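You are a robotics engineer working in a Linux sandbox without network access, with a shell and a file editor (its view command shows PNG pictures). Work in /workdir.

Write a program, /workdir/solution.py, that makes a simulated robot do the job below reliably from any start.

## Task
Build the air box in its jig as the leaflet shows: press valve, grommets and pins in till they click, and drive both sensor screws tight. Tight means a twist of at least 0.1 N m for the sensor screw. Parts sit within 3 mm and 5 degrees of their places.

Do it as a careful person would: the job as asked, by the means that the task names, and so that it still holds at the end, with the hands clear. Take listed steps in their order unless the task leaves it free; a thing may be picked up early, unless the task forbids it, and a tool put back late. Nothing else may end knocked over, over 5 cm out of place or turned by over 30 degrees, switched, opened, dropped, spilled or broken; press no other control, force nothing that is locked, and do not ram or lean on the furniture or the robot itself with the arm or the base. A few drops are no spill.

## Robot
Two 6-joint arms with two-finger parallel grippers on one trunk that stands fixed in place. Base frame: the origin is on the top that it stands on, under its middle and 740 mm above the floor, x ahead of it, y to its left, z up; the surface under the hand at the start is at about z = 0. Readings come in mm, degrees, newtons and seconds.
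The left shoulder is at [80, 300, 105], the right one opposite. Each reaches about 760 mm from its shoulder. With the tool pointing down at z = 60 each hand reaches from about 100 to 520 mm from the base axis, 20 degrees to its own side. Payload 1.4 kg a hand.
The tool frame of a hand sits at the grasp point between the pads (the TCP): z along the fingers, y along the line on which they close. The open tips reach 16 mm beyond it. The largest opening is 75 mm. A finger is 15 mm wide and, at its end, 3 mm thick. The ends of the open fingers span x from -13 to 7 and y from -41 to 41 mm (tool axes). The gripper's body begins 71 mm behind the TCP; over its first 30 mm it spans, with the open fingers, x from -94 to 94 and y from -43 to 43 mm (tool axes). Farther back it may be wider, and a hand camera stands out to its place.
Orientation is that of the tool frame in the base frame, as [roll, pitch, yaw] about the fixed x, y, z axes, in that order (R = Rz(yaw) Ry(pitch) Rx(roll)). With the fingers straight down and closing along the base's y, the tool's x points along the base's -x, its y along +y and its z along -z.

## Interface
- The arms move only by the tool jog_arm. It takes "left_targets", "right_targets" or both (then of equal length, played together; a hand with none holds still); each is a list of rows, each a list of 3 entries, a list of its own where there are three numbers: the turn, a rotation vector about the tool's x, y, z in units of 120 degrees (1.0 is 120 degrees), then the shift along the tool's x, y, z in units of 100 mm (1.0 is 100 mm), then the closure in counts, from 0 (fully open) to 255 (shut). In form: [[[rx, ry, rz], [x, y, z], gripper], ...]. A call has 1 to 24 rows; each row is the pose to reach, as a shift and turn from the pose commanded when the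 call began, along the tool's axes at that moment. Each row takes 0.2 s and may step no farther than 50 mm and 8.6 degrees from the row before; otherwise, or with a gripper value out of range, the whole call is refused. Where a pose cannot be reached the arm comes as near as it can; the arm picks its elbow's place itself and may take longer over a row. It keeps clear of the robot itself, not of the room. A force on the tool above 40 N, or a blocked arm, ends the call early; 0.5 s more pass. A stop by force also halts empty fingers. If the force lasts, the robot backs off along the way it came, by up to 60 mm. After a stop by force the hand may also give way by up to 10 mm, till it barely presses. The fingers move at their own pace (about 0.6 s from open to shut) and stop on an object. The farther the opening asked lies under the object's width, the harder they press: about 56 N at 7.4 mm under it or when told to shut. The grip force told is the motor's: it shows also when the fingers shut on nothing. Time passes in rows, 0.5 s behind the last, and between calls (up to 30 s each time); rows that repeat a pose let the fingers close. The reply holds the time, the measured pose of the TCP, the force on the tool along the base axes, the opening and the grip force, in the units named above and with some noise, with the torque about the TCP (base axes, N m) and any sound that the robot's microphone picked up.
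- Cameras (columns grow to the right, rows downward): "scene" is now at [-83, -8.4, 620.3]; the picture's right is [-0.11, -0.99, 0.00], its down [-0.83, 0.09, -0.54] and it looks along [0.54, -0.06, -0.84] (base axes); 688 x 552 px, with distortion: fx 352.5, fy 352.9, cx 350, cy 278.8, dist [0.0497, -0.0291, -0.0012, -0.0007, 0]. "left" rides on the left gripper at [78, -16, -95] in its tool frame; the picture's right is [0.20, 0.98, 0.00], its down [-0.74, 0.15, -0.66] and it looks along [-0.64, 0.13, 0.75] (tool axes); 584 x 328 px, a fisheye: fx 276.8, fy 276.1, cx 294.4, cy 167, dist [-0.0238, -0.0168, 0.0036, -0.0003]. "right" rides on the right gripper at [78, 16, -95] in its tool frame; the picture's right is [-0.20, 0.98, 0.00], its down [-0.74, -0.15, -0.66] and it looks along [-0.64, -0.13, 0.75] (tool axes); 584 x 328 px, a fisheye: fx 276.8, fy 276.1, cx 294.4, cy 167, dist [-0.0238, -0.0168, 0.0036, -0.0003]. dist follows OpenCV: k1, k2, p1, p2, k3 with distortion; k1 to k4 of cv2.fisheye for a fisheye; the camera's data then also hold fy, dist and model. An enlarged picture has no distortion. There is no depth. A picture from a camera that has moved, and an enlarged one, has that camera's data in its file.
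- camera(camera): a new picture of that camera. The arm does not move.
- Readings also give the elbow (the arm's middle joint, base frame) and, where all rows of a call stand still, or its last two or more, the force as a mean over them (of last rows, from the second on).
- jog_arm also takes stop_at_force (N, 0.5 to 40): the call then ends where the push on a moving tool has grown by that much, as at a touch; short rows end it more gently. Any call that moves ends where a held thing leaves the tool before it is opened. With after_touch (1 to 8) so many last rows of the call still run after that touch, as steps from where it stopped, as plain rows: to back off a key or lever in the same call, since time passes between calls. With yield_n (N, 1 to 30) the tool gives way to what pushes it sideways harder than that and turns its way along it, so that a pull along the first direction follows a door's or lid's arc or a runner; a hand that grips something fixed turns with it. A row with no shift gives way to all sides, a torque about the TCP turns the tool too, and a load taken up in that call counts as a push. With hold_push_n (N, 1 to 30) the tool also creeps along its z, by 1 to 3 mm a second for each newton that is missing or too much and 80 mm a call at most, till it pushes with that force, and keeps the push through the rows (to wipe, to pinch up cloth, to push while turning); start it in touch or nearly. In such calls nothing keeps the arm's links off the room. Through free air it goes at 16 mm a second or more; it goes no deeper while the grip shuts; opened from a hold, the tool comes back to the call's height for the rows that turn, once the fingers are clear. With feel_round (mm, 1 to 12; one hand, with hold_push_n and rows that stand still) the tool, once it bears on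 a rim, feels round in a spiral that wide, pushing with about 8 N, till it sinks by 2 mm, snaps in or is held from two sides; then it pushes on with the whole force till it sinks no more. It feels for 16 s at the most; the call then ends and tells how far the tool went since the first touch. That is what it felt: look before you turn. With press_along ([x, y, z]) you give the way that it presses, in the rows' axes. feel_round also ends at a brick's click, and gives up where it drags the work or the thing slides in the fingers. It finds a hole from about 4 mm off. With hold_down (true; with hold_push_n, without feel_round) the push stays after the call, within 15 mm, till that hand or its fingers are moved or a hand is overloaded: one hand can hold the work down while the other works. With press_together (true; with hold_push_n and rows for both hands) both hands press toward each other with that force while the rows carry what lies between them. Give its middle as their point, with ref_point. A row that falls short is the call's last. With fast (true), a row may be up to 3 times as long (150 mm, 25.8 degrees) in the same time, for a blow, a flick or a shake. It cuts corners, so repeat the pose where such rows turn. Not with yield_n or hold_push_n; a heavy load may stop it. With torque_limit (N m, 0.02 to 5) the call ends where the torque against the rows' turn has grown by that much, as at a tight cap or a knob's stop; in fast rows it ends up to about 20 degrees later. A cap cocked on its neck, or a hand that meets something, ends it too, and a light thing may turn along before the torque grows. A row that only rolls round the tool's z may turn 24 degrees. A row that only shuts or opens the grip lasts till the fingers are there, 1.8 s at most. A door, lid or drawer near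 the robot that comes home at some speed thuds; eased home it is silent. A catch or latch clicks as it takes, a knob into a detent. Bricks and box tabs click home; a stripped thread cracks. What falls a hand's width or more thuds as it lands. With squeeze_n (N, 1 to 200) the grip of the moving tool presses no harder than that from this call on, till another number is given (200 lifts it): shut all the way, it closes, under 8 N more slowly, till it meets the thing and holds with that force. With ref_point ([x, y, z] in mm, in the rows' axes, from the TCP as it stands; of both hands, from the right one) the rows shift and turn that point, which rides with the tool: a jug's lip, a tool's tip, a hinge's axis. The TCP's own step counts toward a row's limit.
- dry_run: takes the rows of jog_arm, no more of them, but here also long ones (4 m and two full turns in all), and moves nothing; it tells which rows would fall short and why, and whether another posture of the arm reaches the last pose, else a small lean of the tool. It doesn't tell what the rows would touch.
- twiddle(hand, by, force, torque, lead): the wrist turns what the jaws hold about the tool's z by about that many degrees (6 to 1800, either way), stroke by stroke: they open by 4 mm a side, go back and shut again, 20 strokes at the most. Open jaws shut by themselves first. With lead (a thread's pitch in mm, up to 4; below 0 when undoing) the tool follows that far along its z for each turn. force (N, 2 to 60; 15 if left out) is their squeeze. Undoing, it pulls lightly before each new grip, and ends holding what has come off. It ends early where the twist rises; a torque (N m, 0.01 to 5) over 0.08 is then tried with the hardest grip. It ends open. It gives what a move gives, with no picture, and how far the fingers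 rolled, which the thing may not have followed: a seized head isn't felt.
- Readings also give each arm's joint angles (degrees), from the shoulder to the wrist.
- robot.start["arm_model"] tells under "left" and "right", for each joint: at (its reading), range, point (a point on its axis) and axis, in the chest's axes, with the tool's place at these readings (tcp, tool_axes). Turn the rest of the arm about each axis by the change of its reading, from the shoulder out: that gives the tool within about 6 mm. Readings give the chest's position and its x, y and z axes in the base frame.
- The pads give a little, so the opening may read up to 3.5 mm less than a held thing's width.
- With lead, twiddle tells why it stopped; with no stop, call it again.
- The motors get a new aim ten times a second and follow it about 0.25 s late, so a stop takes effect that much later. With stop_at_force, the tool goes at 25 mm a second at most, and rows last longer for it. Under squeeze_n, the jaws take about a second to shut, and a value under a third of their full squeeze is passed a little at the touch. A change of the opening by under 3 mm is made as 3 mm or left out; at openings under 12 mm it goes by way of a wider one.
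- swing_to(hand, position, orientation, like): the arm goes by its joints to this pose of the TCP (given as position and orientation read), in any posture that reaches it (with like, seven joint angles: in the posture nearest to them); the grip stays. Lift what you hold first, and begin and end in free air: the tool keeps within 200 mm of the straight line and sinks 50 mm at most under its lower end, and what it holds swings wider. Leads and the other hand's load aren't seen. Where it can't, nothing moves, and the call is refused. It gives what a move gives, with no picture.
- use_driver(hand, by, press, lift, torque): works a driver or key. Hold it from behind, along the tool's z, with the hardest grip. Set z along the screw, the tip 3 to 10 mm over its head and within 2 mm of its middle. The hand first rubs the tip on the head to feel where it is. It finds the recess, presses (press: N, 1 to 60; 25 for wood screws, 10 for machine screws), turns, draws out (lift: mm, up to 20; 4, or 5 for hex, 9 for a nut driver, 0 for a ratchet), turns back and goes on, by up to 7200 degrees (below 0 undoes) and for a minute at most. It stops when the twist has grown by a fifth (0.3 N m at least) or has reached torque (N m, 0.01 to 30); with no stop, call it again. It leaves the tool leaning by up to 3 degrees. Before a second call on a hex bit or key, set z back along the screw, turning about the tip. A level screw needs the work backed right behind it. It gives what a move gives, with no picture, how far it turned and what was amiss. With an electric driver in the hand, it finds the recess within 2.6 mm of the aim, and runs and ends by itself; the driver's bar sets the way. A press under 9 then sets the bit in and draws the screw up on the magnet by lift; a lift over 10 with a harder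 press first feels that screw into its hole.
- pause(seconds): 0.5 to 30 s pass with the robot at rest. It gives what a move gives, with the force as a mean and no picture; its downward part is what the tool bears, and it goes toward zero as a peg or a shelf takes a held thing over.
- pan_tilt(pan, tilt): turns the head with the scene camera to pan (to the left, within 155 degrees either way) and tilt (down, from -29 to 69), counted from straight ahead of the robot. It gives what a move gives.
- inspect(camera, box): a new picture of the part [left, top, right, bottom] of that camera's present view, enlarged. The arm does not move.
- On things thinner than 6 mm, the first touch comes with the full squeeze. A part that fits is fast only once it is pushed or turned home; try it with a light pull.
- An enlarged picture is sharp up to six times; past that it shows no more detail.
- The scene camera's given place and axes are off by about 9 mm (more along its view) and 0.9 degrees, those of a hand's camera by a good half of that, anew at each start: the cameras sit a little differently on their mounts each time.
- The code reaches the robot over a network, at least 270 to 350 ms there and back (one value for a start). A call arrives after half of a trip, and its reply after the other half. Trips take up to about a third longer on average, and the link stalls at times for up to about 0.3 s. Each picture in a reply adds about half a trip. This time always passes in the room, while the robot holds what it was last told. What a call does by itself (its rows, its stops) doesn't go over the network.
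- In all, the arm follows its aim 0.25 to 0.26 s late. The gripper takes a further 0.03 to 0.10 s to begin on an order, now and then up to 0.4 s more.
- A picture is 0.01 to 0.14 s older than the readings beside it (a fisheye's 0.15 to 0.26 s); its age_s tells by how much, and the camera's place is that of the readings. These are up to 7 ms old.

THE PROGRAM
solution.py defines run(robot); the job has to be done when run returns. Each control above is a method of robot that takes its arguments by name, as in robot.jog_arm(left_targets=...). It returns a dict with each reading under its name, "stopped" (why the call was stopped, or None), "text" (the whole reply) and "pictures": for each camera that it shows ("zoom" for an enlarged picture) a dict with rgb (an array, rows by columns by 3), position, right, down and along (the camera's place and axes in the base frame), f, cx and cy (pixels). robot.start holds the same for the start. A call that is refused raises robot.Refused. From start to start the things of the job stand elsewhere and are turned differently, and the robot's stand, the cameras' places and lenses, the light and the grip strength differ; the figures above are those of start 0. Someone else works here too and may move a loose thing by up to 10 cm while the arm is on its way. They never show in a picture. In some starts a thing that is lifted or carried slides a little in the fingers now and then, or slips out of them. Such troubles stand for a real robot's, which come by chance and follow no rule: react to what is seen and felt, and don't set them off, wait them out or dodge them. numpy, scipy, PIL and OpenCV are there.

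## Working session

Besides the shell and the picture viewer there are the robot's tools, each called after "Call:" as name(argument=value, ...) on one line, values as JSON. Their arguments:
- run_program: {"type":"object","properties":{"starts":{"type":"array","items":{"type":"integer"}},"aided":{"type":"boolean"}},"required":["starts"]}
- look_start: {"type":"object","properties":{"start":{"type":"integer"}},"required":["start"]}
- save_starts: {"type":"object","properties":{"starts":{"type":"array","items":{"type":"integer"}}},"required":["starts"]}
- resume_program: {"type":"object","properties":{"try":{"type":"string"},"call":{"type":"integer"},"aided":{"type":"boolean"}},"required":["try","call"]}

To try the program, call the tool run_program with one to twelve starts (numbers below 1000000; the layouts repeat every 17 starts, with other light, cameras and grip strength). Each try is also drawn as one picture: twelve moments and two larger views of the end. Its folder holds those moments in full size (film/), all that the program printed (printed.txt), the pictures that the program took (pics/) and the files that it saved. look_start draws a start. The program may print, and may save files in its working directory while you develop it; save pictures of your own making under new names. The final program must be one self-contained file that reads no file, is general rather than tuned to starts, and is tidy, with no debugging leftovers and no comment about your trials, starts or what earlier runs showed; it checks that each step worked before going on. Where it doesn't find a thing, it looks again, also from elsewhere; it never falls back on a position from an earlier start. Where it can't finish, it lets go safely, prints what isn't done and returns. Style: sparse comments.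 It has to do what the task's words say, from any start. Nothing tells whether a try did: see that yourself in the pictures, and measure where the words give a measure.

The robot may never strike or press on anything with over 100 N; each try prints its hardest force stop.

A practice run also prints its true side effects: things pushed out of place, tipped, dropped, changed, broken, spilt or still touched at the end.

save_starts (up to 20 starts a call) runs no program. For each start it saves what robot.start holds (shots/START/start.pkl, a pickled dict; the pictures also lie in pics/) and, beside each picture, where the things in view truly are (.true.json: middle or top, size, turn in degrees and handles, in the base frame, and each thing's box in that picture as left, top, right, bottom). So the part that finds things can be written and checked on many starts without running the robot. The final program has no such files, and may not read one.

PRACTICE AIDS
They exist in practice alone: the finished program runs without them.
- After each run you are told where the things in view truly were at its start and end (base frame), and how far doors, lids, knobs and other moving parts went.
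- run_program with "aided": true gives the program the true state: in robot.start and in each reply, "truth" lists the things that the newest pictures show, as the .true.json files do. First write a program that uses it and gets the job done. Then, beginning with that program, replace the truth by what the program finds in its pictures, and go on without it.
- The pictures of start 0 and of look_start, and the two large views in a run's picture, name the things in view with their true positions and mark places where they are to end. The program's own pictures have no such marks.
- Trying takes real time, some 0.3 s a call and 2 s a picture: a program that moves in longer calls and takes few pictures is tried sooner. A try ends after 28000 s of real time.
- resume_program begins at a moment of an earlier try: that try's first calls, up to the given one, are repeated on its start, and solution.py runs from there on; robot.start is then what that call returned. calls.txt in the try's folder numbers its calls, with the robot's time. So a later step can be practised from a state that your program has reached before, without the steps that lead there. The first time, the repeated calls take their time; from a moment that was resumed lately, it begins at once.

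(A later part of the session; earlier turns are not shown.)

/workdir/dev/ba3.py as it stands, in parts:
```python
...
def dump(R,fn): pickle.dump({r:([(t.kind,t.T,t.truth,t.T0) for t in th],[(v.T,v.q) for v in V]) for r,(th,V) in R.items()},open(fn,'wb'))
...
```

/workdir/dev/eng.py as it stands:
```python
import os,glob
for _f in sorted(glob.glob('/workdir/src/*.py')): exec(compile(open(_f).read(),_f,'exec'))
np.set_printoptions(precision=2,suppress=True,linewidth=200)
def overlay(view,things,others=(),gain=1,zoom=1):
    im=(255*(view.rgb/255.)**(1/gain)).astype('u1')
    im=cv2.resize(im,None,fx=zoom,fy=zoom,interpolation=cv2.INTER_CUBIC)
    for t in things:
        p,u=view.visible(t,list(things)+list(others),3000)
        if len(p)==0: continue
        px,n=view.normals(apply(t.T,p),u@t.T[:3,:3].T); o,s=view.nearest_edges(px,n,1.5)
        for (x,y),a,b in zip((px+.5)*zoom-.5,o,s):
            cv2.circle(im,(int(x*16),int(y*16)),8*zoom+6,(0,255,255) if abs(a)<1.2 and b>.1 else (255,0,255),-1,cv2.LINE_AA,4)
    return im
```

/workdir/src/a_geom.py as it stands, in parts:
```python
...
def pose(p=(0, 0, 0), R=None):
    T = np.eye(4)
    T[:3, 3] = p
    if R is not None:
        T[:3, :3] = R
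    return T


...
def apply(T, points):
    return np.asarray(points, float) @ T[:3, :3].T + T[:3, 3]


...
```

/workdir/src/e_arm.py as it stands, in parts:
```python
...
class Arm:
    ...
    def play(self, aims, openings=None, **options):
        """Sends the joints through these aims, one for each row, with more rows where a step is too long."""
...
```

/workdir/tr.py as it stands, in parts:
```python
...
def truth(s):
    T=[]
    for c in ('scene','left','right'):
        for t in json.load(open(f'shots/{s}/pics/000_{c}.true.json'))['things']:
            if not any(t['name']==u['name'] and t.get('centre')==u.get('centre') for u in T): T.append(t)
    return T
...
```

View /workdir/pics/m.png

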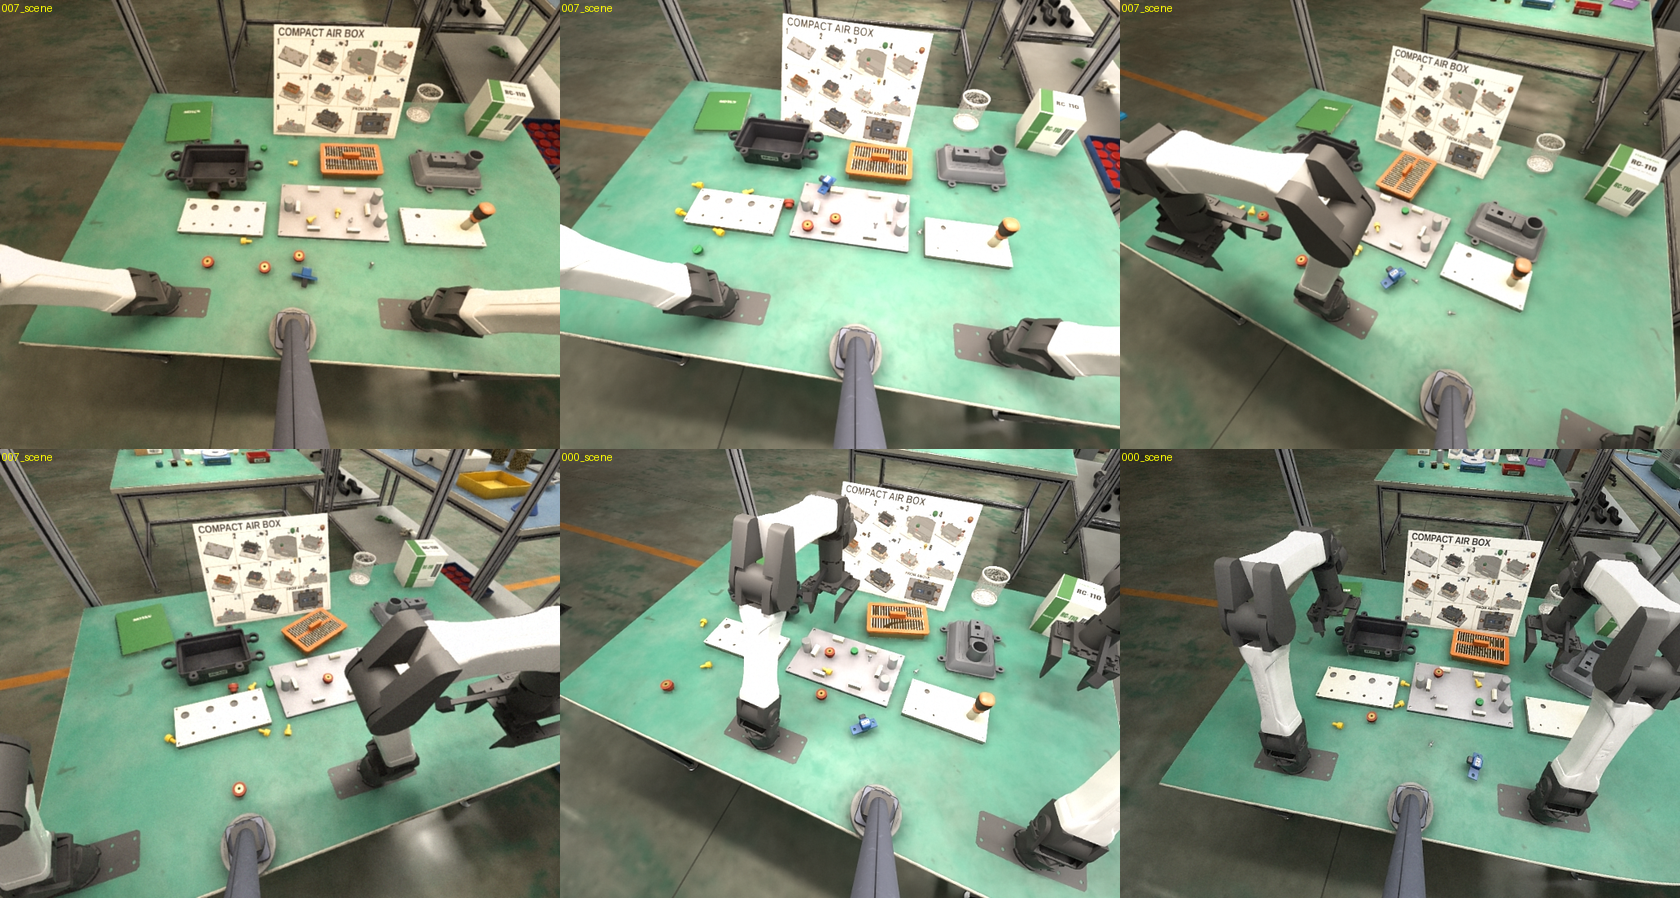

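```bash
cd /workdir && mkdir -p mos && cat > solution.py <<'E'
import sys; sys.path.insert(0,'/workdir/dev')
from eng import *
import pickle,os
def run(robot):
    for n in ('left','right'):
        a=Arm(robot,n); a.play([np.array([0,5,90,55,0,0.]),np.array([125*a.side,20,85,70,0,0.])])
    tiles=[]; truth=[]
    def shot(box):
        r=robot.inspect(camera='scene',box=[float(b) for b in box]); truth.extend(r.get('truth',{}).get('things',[]) if isinstance(r.get('truth'),dict) else r.get('truth',[]))
        p=dict(r['pictures']['zoom']); tiles.append((box,p)); return p
    w=shot([0,0,688,552]); s=robot.start['pictures']['scene']
    T=pose(s['position'],np.column_stack([s['right'],s['down'],s['along']]))
    G=np.array([(x,y,0) for x in range(20,700,20) for y in range(-860,861,20) if min(np.hypot(x-60,y-300),np.hypot(x-60,y+300))<640])
    c=apply(inv(T),G); px=s['f']*c[:,:2]/c[:,2:]+[s['cx'],s['cy']]
    for u in np.linspace(0,688-120,6):
        for v in np.linspace(0,552-96,6):
            if np.sum((px[:,0]>u)&(px[:,0]<u+120)&(px[:,1]>v)&(px[:,1]<v+96))>8: shot([u,v,u+120,v+96])
    for b,p in tiles: p['rgb']=cv2.imencode('.png',p['rgb'])[1]
    pickle.dump(dict(start={k:v for k,v in robot.start.items()},tiles=tiles,truth=truth),open('/workdir/mos/'+os.getcwd().split('start')[-1]+'.pkl','wb'))
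E
```

```text
(no output)
```

Call:
run_program(starts=[17,20,21,22,24,25,29,30,31,33], aided=true)

```text
start 17: the program ran to its end; ended at 21 s after 22 calls; force stops 0; side effects: none; picture: runs/012_start17/film.png
truly, at the start (base frame, mm): compact housing middle [482.0, 195.0, 35.0], turned -90.0 degrees; panel filter middle [528.0, -109.0, 29.0], turned -89.0 degrees; compact cover middle [487.0, -422.0, 39.0], turned -98.0 degrees; plug-in sensor middle [190.0, -193.0, 24.0], turned -86.0 degrees; drain valve middle [319.0, -26.0, 21.0], turned -154.0 degrees; mount grommet middle [475.0, -13.0, 11.0], turned 75.0 degrees; mount grommet middle [89.0, 7.0, 11.0], turned -38.0 degrees; mount grommet middle [109.0, 159.0, 11.0], turned 82.0 degrees; locking pin middle [279.0, 29.0, 20.0], turned 41.0 degrees; locking pin middle [230.0, 165.0, 8.0], turned 93.0 degrees; locking pin middle [329.0, 382.0, 8.0], turned 110.0 degrees; locking pin middle [370.0, 110.0, 8.0], turned 27.0 degrees; sensor screw middle [460.0, -265.0, 4.0], turned 12.0 degrees; stubby screwdriver middle [296.0, -455.0, 66.0], turned -87.0 degrees; notebook middle [700.0, 400.0, 7.0], turned -81.0 degrees; leaflet middle [742.0, -65.0, 133.0], turned -93.0 degrees
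truly, at the end (base frame, mm): compact housing middle [482.0, 195.0, 35.0], turned -90.0 degrees; panel filter middle [528.0, -109.0, 29.0], turned -89.0 degrees; compact cover middle [487.0, -422.0, 39.0], turned -98.0 degrees; plug-in sensor middle [190.0, -193.0, 24.0], turned -86.0 degrees; drain valve middle [319.0, -26.0, 21.0], turned -154.0 degrees; mount grommet middle [475.0, -13.0, 11.0], turned 75.0 degrees; mount grommet middle [89.0, 7.0, 11.0], turned -38.0 degrees; mount grommet middle [109.0, 159.0, 11.0], turned 82.0 degrees; locking pin middle [279.0, 29.0, 20.0], turned 41.0 degrees; locking pin middle [230.0, 165.0, 8.0], turned 93.0 degrees; locking pin middle [329.0, 382.0, 8.0], turned 110.0 degrees; locking pin middle [370.0, 110.0, 8.0], turned 27.0 degrees; sensor screw middle [173.0, -413.0, 4.0], turned -73.0 degrees

start 20: the program ran to its end; ended at 21 s after 22 calls; force stops 0; side effects: none; picture: runs/012_start20/film.png
truly, at the start (base frame, mm): compact housing middle [458.0, 609.0, 35.0], turned 89.0 degrees; panel filter middle [517.0, 338.0, 29.0], turned -2.0 degrees; compact cover middle [454.0, -1.0, 39.0], turned -94.0 degrees; plug-in sensor middle [179.0, 213.0, 24.0], turned 157.0 degrees; drain valve middle [381.0, 277.0, 21.0], turned -65.0 degrees; mount grommet middle [252.0, 752.0, 11.0], turned 124.0 degrees; mount grommet middle [189.0, 635.0, 11.0], turned 139.0 degrees; mount grommet middle [120.0, 442.0, 11.0], turned 22.0 degrees; locking pin middle [183.0, 724.0, 8.0], turned -14.0 degrees; locking pin middle [193.0, 687.0, 8.0], turned 35.0 degrees; locking pin middle [213.0, 334.0, 8.0], turned -169.0 degrees; locking pin middle [295.0, 321.0, 20.0], turned -145.0 degrees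; sensor screw middle [168.0, 50.0, 4.0], turned -116.0 degrees; sensor screw middle [204.0, 162.0, 4.0], turned 132.0 degrees; stubby screwdriver middle [296.0, -55.0, 66.0], turned -87.0 degrees; leaflet middle [737.0, 324.0, 133.0], turned -93.0 degrees
truly, at the end (base frame, mm): compact housing middle [458.0, 609.0, 35.0], turned 89.0 degrees; panel filter middle [517.0, 338.0, 29.0], turned -2.0 degrees; compact cover middle [454.0, -1.0, 39.0], turned -94.0 degrees; plug-in sensor middle [179.0, 213.0, 24.0], turned 157.0 degrees; drain valve middle [381.0, 277.0, 21.0], turned -65.0 degrees; mount grommet middle [252.0, 752.0, 11.0], turned 124.0 degrees; mount grommet middle [189.0, 635.0, 11.0], turned 139.0 degrees; mount grommet middle [120.0, 442.0, 11.0], turned 22.0 degrees; locking pin middle [193.0, 687.0, 8.0], turned 35.0 degrees; locking pin middle [213.0, 334.0, 8.0], turned -169.0 degrees; locking pin middle [295.0, 321.0, 20.0], turned -145.0 degrees; sensor screw middle [168.0, 50.0, 4.0], turned -116.0 degrees; sensor screw middle [204.0, 162.0, 4.0], turned 132.0 degrees

start 21: the program ran to its end; ended at 22 s after 24 calls; force stops 0; side effects: none; picture: runs/012_start21/film.png
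truly, at the start (base frame, mm): compact housing middle [482.0, -5.0, 35.0], turned -90.0 degrees; panel filter middle [521.0, -332.0, 29.0], turned 114.0 degrees; compact cover middle [526.0, -672.0, 39.0], turned 87.0 degrees; plug-in sensor middle [189.0, -457.0, 24.0], turned 150.0 degrees; drain valve middle [361.0, -138.0, 9.0], turned 144.0 degrees; mount grommet middle [323.0, -297.0, 23.0], turned 156.0 degrees; mount grommet middle [374.0, -37.0, 13.0], turned -148.0 degrees; mount grommet middle [105.0, -1.0, 11.0], turned 124.0 degrees; locking pin middle [369.0, -89.0, 8.0], turned -47.0 degrees; locking pin middle [224.0, -86.0, 8.0], turned 56.0 degrees; locking pin middle [212.0, -145.0, 8.0], turned -23.0 degrees; locking pin middle [268.0, 132.0, 8.0], turned -146.0 degrees; sensor screw middle [323.0, -415.0, 16.0], turned -72.0 degrees; sensor screw middle [200.0, -395.0, 4.0], turned 164.0 degrees; notebook middle [700.0, 200.0, 7.0], turned -81.0 degrees; leaflet middle [739.0, -237.0, 133.0], turned -92.0 degrees
truly, at the end (base frame, mm): compact housing middle [482.0, -5.0, 35.0], turned -90.0 degrees; panel filter middle [521.0, -332.0, 29.0], turned 114.0 degrees; compact cover middle [526.0, -672.0, 39.0], turned 87.0 degrees; plug-in sensor middle [189.0, -457.0, 24.0], turned 150.0 degrees; drain valve middle [361.0, -138.0, 9.0], turned 144.0 degrees; mount grommet middle [323.0, -297.0, 23.0], turned 156.0 degrees; mount grommet middle [374.0, -37.0, 13.0], turned -148.0 degrees; mount grommet middle [105.0, -1.0, 11.0], turned 124.0 degrees; locking pin middle [369.0, -89.0, 8.0], turned -47.0 degrees; locking pin middle [224.0, -86.0, 8.0], turned 56.0 degrees; locking pin middle [212.0, -145.0, 8.0], turned -23.0 degrees;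 locking pin middle [268.0, 132.0, 8.0], turned -146.0 degrees; sensor screw middle [323.0, -415.0, 16.0], turned -72.0 degrees; sensor screw middle [200.0, -395.0, 4.0], turned 164.0 degrees; stubby screwdriver middle [296.0, -655.0, 66.0], turned -87.0 degrees

start 22: the program ran to its end; ended at 20 s after 22 calls; force stops 0; side effects: none; picture: runs/012_start22/film.png
truly, at the start (base frame, mm): compact housing middle [480.0, 544.0, 35.0], turned -90.0 degrees; panel filter middle [541.0, 113.0, 29.0], turned 108.0 degrees; compact cover middle [527.0, -119.0, 39.0], turned -172.0 degrees; plug-in sensor middle [169.0, 89.0, 24.0], turned 133.0 degrees; drain valve middle [375.0, 191.0, 21.0], turned -66.0 degrees; mount grommet middle [340.0, 253.0, 23.0], turned 173.0 degrees; mount grommet middle [80.0, 608.0, 11.0], turned 133.0 degrees; mount grommet middle [211.0, 220.0, 11.0], turned 60.0 degrees; locking pin middle [176.0, 565.0, 8.0], turned 136.0 degrees; locking pin middle [307.0, 680.0, 8.0], turned -158.0 degrees; locking pin middle [284.0, 237.0, 20.0], turned -11.0 degrees; sensor screw middle [372.0, 142.0, 16.0], turned -169.0 degrees; sensor screw middle [390.0, 6.0, 4.0], turned -75.0 degrees; stubby screwdriver middle [296.0, -155.0, 66.0], turned -87.0 degrees; boxed filter middle [730.0, -350.0, 65.0], turned -102.0 degrees; leaflet middle [755.0, 194.0, 133.0], turned -89.0 degrees
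truly, at the end (base frame, mm): compact housing middle [480.0, 544.0, 35.0], turned -90.0 degrees; panel filter middle [541.0, 113.0, 29.0], turned 108.0 degrees; compact cover middle [527.0, -119.0, 39.0], turned -172.0 degrees; plug-in sensor middle [169.0, 89.0, 24.0], turned 133.0 degrees; drain valve middle [375.0, 191.0, 21.0], turned -66.0 degrees; mount grommet middle [340.0, 253.0, 23.0], turned 173.0 degrees; mount grommet middle [211.0, 220.0, 11.0], turned 60.0 degrees; locking pin middle [180.0, 363.0, 8.0], turned -36.0 degrees; locking pin middle [176.0, 565.0, 8.0], turned 136.0 degrees; locking pin middle [307.0, 680.0, 8.0], turned -158.0 degrees; locking pin middle [284.0, 237.0, 20.0], turned -11.0 degrees; sensor screw middle [372.0, 142.0, 16.0], turned -169.0 degrees

start 24: the program ran to its end; ended at 19 s after 21 calls; force stops 0; side effects: none; picture: runs/012_start24/film.png
truly, at the start (base frame, mm): compact housing middle [452.0, 248.0, 35.0], turned 94.0 degrees; panel filter middle [518.0, -160.0, 29.0], turned -89.0 degrees; compact cover middle [505.0, -455.0, 39.0], turned -91.0 degrees; plug-in sensor middle [133.0, -25.0, 11.0], turned 81.0 degrees; drain valve middle [577.0, 119.0, 9.0], turned -88.0 degrees; mount grommet middle [150.0, 75.0, 11.0], turned 132.0 degrees; mount grommet middle [156.0, 219.0, 11.0], turned 159.0 degrees; mount grommet middle [185.0, -10.0, 11.0], turned -174.0 degrees; locking pin middle [298.0, -42.0, 20.0], turned -52.0 degrees; locking pin middle [225.0, 132.0, 8.0], turned -90.0 degrees; locking pin middle [319.0, -114.0, 20.0], turned 167.0 degrees; locking pin middle [517.0, 19.0, 8.0], turned 87.0 degrees; sensor screw middle [304.0, -151.0, 16.0], turned -30.0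 degrees; sensor screw middle [174.0, -195.0, 4.0], turned -154.0 degrees; stubby screwdriver middle [296.0, -455.0, 66.0], turned -87.0 degrees; notebook middle [700.0, 400.0, 7.0], turned -81.0 degrees
truly, at the end (base frame, mm): compact housing middle [452.0, 248.0, 35.0], turned 94.0 degrees; panel filter middle [518.0, -160.0, 29.0], turned -89.0 degrees; compact cover middle [505.0, -455.0, 39.0], turned -91.0 degrees; plug-in sensor middle [133.0, -25.0, 11.0], turned 81.0 degrees; drain valve middle [577.0, 119.0, 9.0], turned -88.0 degrees; mount grommet middle [150.0, 75.0, 11.0], turned 132.0 degrees; mount grommet middle [156.0, 219.0, 11.0], turned 159.0 degrees; mount grommet middle [185.0, -10.0, 11.0], turned -174.0 degrees; locking pin middle [298.0, -42.0, 20.0], turned -52.0 degrees; locking pin middle [225.0, 132.0, 8.0], turned -90.0 degrees; locking pin middle [319.0, -114.0, 20.0], turned 167.0 degrees; locking pin middle [517.0, 19.0, 8.0], turned 87.0 degrees; sensor screw middle [304.0, -151.0, 16.0], turned -30.0 degrees; sensor screw middle [174.0, -195.0, 4.0], turned -154.0 degrees

start 25: the program ran to its end; ended at 22 s after 25 calls; force stops 0; side effects: none; picture: runs/012_start25/film.png
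truly, at the start (base frame, mm): compact housing middle [482.0, 345.0, 35.0], turned -90.0 degrees; panel filter middle [521.0, -4.0, 29.0], turned -89.0 degrees; compact cover middle [567.0, -276.0, 39.0], turned -88.0 degrees; plug-in sensor middle [404.0, 136.0, 36.0], turned 158.0 degrees; mount grommet middle [270.0, 155.0, 23.0], turned 27.0 degrees; mount grommet middle [303.0, 90.0, 23.0], turned -115.0 degrees; mount grommet middle [338.0, 224.0, 14.0], turned -78.0 degrees; locking pin middle [230.0, 379.0, 8.0], turned 71.0 degrees; locking pin middle [366.0, 348.0, 8.0], turned -51.0 degrees; locking pin middle [270.0, 492.0, 8.0], turned -105.0 degrees; locking pin middle [366.0, 495.0, 8.0], turned 95.0 degrees; sensor screw middle [305.0, -13.0, 16.0], turned 178.0 degrees; sensor screw middle [314.0, -130.0, 4.0], turned -79.0 degrees; stubby screwdriver middle [296.0, -304.0, 66.0], turned -92.0 degrees; leaflet middle [733.0, 118.0, 133.0], turned -96.0 degrees; pen pot middle [780.0, -280.0, 49.0], turned -90.0 degrees
truly, at the end (base frame, mm): compact housing middle [482.0, 345.0, 35.0], turned -90.0 degrees; panel filter middle [521.0, -4.0, 29.0], turned -89.0 degrees; compact cover middle [567.0, -276.0, 39.0], turned -88.0 degrees; plug-in sensor middle [404.0, 136.0, 36.0], turned 158.0 degrees; drain valve middle [171.0, 403.0, 9.0], turned 166.0 degrees; mount grommet middle [270.0, 155.0, 23.0], turned 27.0 degrees; mount grommet middle [303.0, 90.0, 23.0], turned -115.0 degrees; mount grommet middle [338.0, 224.0, 14.0], turned -78.0 degrees; locking pin middle [230.0, 379.0, 8.0], turned 71.0 degrees; locking pin middle [366.0, 348.0, 8.0], turned -51.0 degrees; locking pin middle [270.0, 492.0, 8.0], turned -105.0 degrees; locking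 pin middle [366.0, 495.0, 8.0], turned 95.0 degrees; sensor screw middle [305.0, -13.0, 16.0], turned 178.0 degrees; sensor screw middle [314.0, -130.0, 4.0], turned -79.0 degrees

start 29: the program ran to its end; ended at 20 s after 23 calls; force stops 0; side effects: none; picture: runs/012_start29/film.png
truly, at the start (base frame, mm): compact housing middle [447.0, 120.0, 35.0], turned -91.0 degrees; panel filter middle [518.0, -220.0, 29.0], turned -6.0 degrees; compact cover middle [502.0, -550.0, 39.0], turned -84.0 degrees; plug-in sensor middle [140.0, -458.0, 24.0], turned 85.0 degrees; drain valve middle [320.0, -144.0, 21.0], turned 31.0 degrees; mount grommet middle [216.0, 173.0, 11.0], turned -100.0 degrees; mount grommet middle [183.0, -136.0, 11.0], turned -141.0 degrees; mount grommet middle [608.0, -64.0, 11.0], turned -78.0 degrees; locking pin middle [197.0, 240.0, 8.0], turned 179.0 degrees; locking pin middle [304.0, -96.0, 20.0], turned -98.0 degrees; locking pin middle [464.0, -75.0, 8.0], turned 127.0 degrees; locking pin middle [172.0, 93.0, 8.0], turned 41.0 degrees; sensor screw middle [353.0, -206.0, 16.0], turned 153.0 degrees; sensor screw middle [220.0, -354.0, 4.0], turned 37.0 degrees; stubby screwdriver middle [296.0, -555.0, 66.0], turned -87.0 degrees; notebook middle [700.0, 300.0, 7.0], turned -81.0 degrees
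truly, at the end (base frame, mm): compact housing middle [447.0, 120.0, 35.0], turned -91.0 degrees; panel filter middle [518.0, -220.0, 29.0], turned -6.0 degrees; compact cover middle [502.0, -550.0, 39.0], turned -84.0 degrees; plug-in sensor middle [140.0, -458.0, 24.0], turned 85.0 degrees; drain valve middle [320.0, -144.0, 21.0], turned 31.0 degrees; mount grommet middle [216.0, 173.0, 11.0], turned -100.0 degrees; mount grommet middle [183.0, -136.0, 11.0], turned -141.0 degrees; mount grommet middle [608.0, -64.0, 11.0], turned -78.0 degrees; locking pin middle [197.0, 240.0, 8.0], turned 179.0 degrees; locking pin middle [304.0, -96.0, 20.0], turned -98.0 degrees; locking pin middle [464.0, -75.0, 8.0], turned 127.0 degrees; locking pin middle [172.0, 93.0, 8.0], turned 41.0 degrees; stubby screwdriver middle [296.0, -555.0, 66.0], turned -87.0 degrees

start 30: the program ran to its end; ended at 21 s after 22 calls; force stops 0; side effects: none; picture: runs/012_start30/film.png
truly, at the start (base frame, mm): compact housing middle [482.0, 195.0, 35.0], turned -90.0 degrees; panel filter middle [517.0, -162.0, 29.0], turned 82.0 degrees; compact cover middle [526.0, -473.0, 39.0], turned -169.0 degrees; plug-in sensor middle [165.0, -127.0, 24.0], turned -71.0 degrees; drain valve middle [388.0, 261.0, 9.0], turned -101.0 degrees; mount grommet middle [151.0, 185.0, 11.0], turned 99.0 degrees; mount grommet middle [163.0, -44.0, 11.0], turned 39.0 degrees; mount grommet middle [332.0, -169.0, 23.0], turned -129.0 degrees; locking pin middle [255.0, 373.0, 8.0], turned -13.0 degrees; locking pin middle [335.0, -36.0, 20.0], turned -48.0 degrees; locking pin middle [203.0, 119.0, 8.0], turned 93.0 degrees; locking pin middle [257.0, 8.0, 20.0],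 turned -144.0 degrees; sensor screw middle [248.0, -234.0, 16.0], turned 68.0 degrees; sensor screw middle [419.0, -323.0, 4.0], turned -136.0 degrees; stubby screwdriver middle [296.0, -455.0, 66.0], turned -87.0 degrees; notebook middle [700.0, 400.0, 7.0], turned -81.0 degrees
truly, at the end (base frame, mm): compact housing middle [482.0, 195.0, 35.0], turned -90.0 degrees; panel filter middle [517.0, -162.0, 29.0], turned 82.0 degrees; compact cover middle [526.0, -473.0, 39.0], turned -169.0 degrees; plug-in sensor middle [165.0, -127.0, 24.0], turned -71.0 degrees; drain valve middle [388.0, 261.0, 9.0], turned -101.0 degrees; mount grommet middle [151.0, 185.0, 11.0], turned 99.0 degrees; mount grommet middle [163.0, -44.0, 11.0], turned 39.0 degrees; mount grommet middle [332.0, -169.0, 23.0], turned -129.0 degrees; locking pin middle [255.0, 373.0, 8.0], turned -13.0 degrees; locking pin middle [335.0, -36.0, 20.0], turned -48.0 degrees; locking pin middle [203.0, 119.0, 8.0], turned 93.0 degrees; locking pin middle [257.0, 8.0, 20.0], turned -144.0 degrees; sensor screw middle [248.0, -234.0, 16.0], turned 68.0 degrees; sensor screw middle [419.0, -323.0, 4.0], turned -136.0 degrees

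start 31: the program ran to its end; ended at 25 s after 27 calls; force stops 0; side effects: none; picture: runs/012_start31/film.png
truly, at the start (base frame, mm): compact housing middle [482.0, 195.0, 35.0], turned -90.0 degrees; panel filter middle [513.0, -154.0, 29.0], turned -93.0 degrees; compact cover middle [499.0, -482.0, 39.0], turned -32.0 degrees; plug-in sensor middle [119.0, -136.0, 24.0], turned 166.0 degrees; drain valve middle [302.0, -154.0, 21.0], turned -66.0 degrees; mount grommet middle [203.0, 141.0, 11.0], turned -168.0 degrees; mount grommet middle [382.0, -28.0, 23.0], turned 28.0 degrees; locking pin middle [259.0, 74.0, 8.0], turned 130.0 degrees; locking pin middle [334.0, 69.0, 8.0], turned -103.0 degrees; locking pin middle [167.0, 229.0, 8.0], turned 84.0 degrees; locking pin middle [371.0, -150.0, 20.0], turned 25.0 degrees; sensor screw middle [297.0, -21.0, 16.0], turned 123.0 degrees; sensor screw middle [163.0, -33.0, 4.0], turned -77.0 degrees; stubby screwdriver middle [296.0, -455.0, 66.0], turned -87.0 degrees; notebook middle [700.0, 400.0, 7.0], turned -81.0 degrees; leaflet middle [704.0, -75.0, 133.0], turned -89.0 degrees
truly, at the end (base frame, mm): compact housing middle [506.0, 270.0, 35.0], turned -90.0 degrees; panel filter middle [513.0, -154.0, 29.0], turned -93.0 degrees; compact cover middle [499.0, -482.0, 39.0], turned -32.0 degrees; plug-in sensor middle [119.0, -136.0, 24.0], turned 166.0 degrees; drain valve middle [302.0, -154.0, 21.0], turned -66.0 degrees; mount grommet middle [203.0, 141.0, 11.0], turned -168.0 degrees; mount grommet middle [382.0, -28.0, 23.0], turned 28.0 degrees; mount grommet middle [161.0, 359.0, 11.0], turned 98.0 degrees; locking pin middle [259.0, 74.0, 8.0], turned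 130.0 degrees; locking pin middle [334.0, 69.0, 8.0], turned -103.0 degrees; locking pin middle [167.0, 229.0, 8.0], turned 84.0 degrees; locking pin middle [371.0, -150.0, 20.0], turned 25.0 degrees; sensor screw middle [297.0, -21.0, 16.0], turned 123.0 degrees; sensor screw middle [163.0, -33.0, 4.0], turned -77.0 degrees; stubby screwdriver middle [296.0, -455.0, 66.0], turned -87.0 degrees

start 33: the program ran to its end; ended at 24 s after 25 calls; force stops 0; side effects: none; picture: runs/012_start33/film.png
truly, at the start (base frame, mm): compact housing middle [461.0, 115.0, 35.0], turned -89.0 degrees; panel filter middle [551.0, -144.0, 29.0], turned -84.0 degrees; compact cover middle [493.0, -443.0, 39.0], turned 114.0 degrees; plug-in sensor middle [420.0, -211.0, 36.0], turned -88.0 degrees; drain valve middle [199.0, 53.0, 9.0], turned -11.0 degrees; mount grommet middle [56.0, 109.0, 11.0], turned 52.0 degrees; mount grommet middle [126.0, -147.0, 11.0], turned 5.0 degrees; mount grommet middle [168.0, 233.0, 11.0], turned -28.0 degrees; locking pin middle [438.0, -70.0, 8.0], turned 111.0 degrees; locking pin middle [299.0, -31.0, 8.0], turned 163.0 degrees; locking pin middle [290.0, -208.0, 20.0], turned 161.0 degrees; locking pin middle [287.0, -125.0, 20.0], turned 178.0 degrees; sensor screw middle [209.0, -389.0, 4.0], turned 137.0 degrees; sensor screw middle [156.0, -255.0, 4.0], turned 160.0 degrees; stubby screwdriver middle [296.0, -555.0, 66.0], turned -87.0 degrees; notebook middle [700.0, 300.0, 7.0], turned -81.0 degrees
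truly, at the end (base frame, mm): compact housing middle [461.0, 115.0, 35.0], turned -89.0 degrees; panel filter middle [551.0, -144.0, 29.0], turned -84.0 degrees; compact cover middle [493.0, -443.0, 39.0], turned 114.0 degrees; plug-in sensor middle [420.0, -211.0, 36.0], turned -88.0 degrees; drain valve middle [199.0, 53.0, 9.0], turned -11.0 degrees; mount grommet middle [56.0, 109.0, 11.0], turned 52.0 degrees; mount grommet middle [126.0, -147.0, 11.0], turned 5.0 degrees; mount grommet middle [168.0, 233.0, 11.0], turned -28.0 degrees; locking pin middle [438.0, -70.0, 8.0], turned 111.0 degrees; locking pin middle [299.0, -31.0, 8.0], turned 163.0 degrees; locking pin middle [290.0, -208.0, 20.0], turned 161.0 degrees; locking pin middle [287.0, -125.0, 20.0], turned 178.0 degrees; sensor screw middle [209.0, -389.0, 4.0], turned 137.0 degrees; sensor screw middle [156.0, -255.0, 4.0], turned 160.0 degrees; stubby screwdriver middle [296.0, -555.0, 66.0], turned -87.0 degrees
```

```bash
cd /workdir; ls; ls src dev mos; wc -l src/*.py
```

```text
dev
mont.py
mos
pics
runs
shots
solution.py
src
start0
tr.py
dev:
__pycache__
ba.pkl
ba.py
ba2.py
ba3.py
base.py
data.py
eng.py
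fing.py
fing2.py
init.pkl
kin.pkl
kin0.py
kin1.py
kin2.py
mm.py
par.json
pl.py
pm.py
rec.py
rect.py
reinit.py
show.py
show2.py
t1.py
t2.py
t3.py
t4.py
t5.py

mos:
17.pkl
20.pkl
21.pkl
22.pkl
24.pkl
25.pkl
29.pkl
30.pkl
31.pkl
33.pkl

src:
a_geom.py
b_shape.py
c_models.py
d_vision.py
e_arm.py
   98 src/a_geom.py
  141 src/b_shape.py
  151 src/c_models.py
  193 src/d_vision.py
  271 src/e_arm.py
  854 total
```

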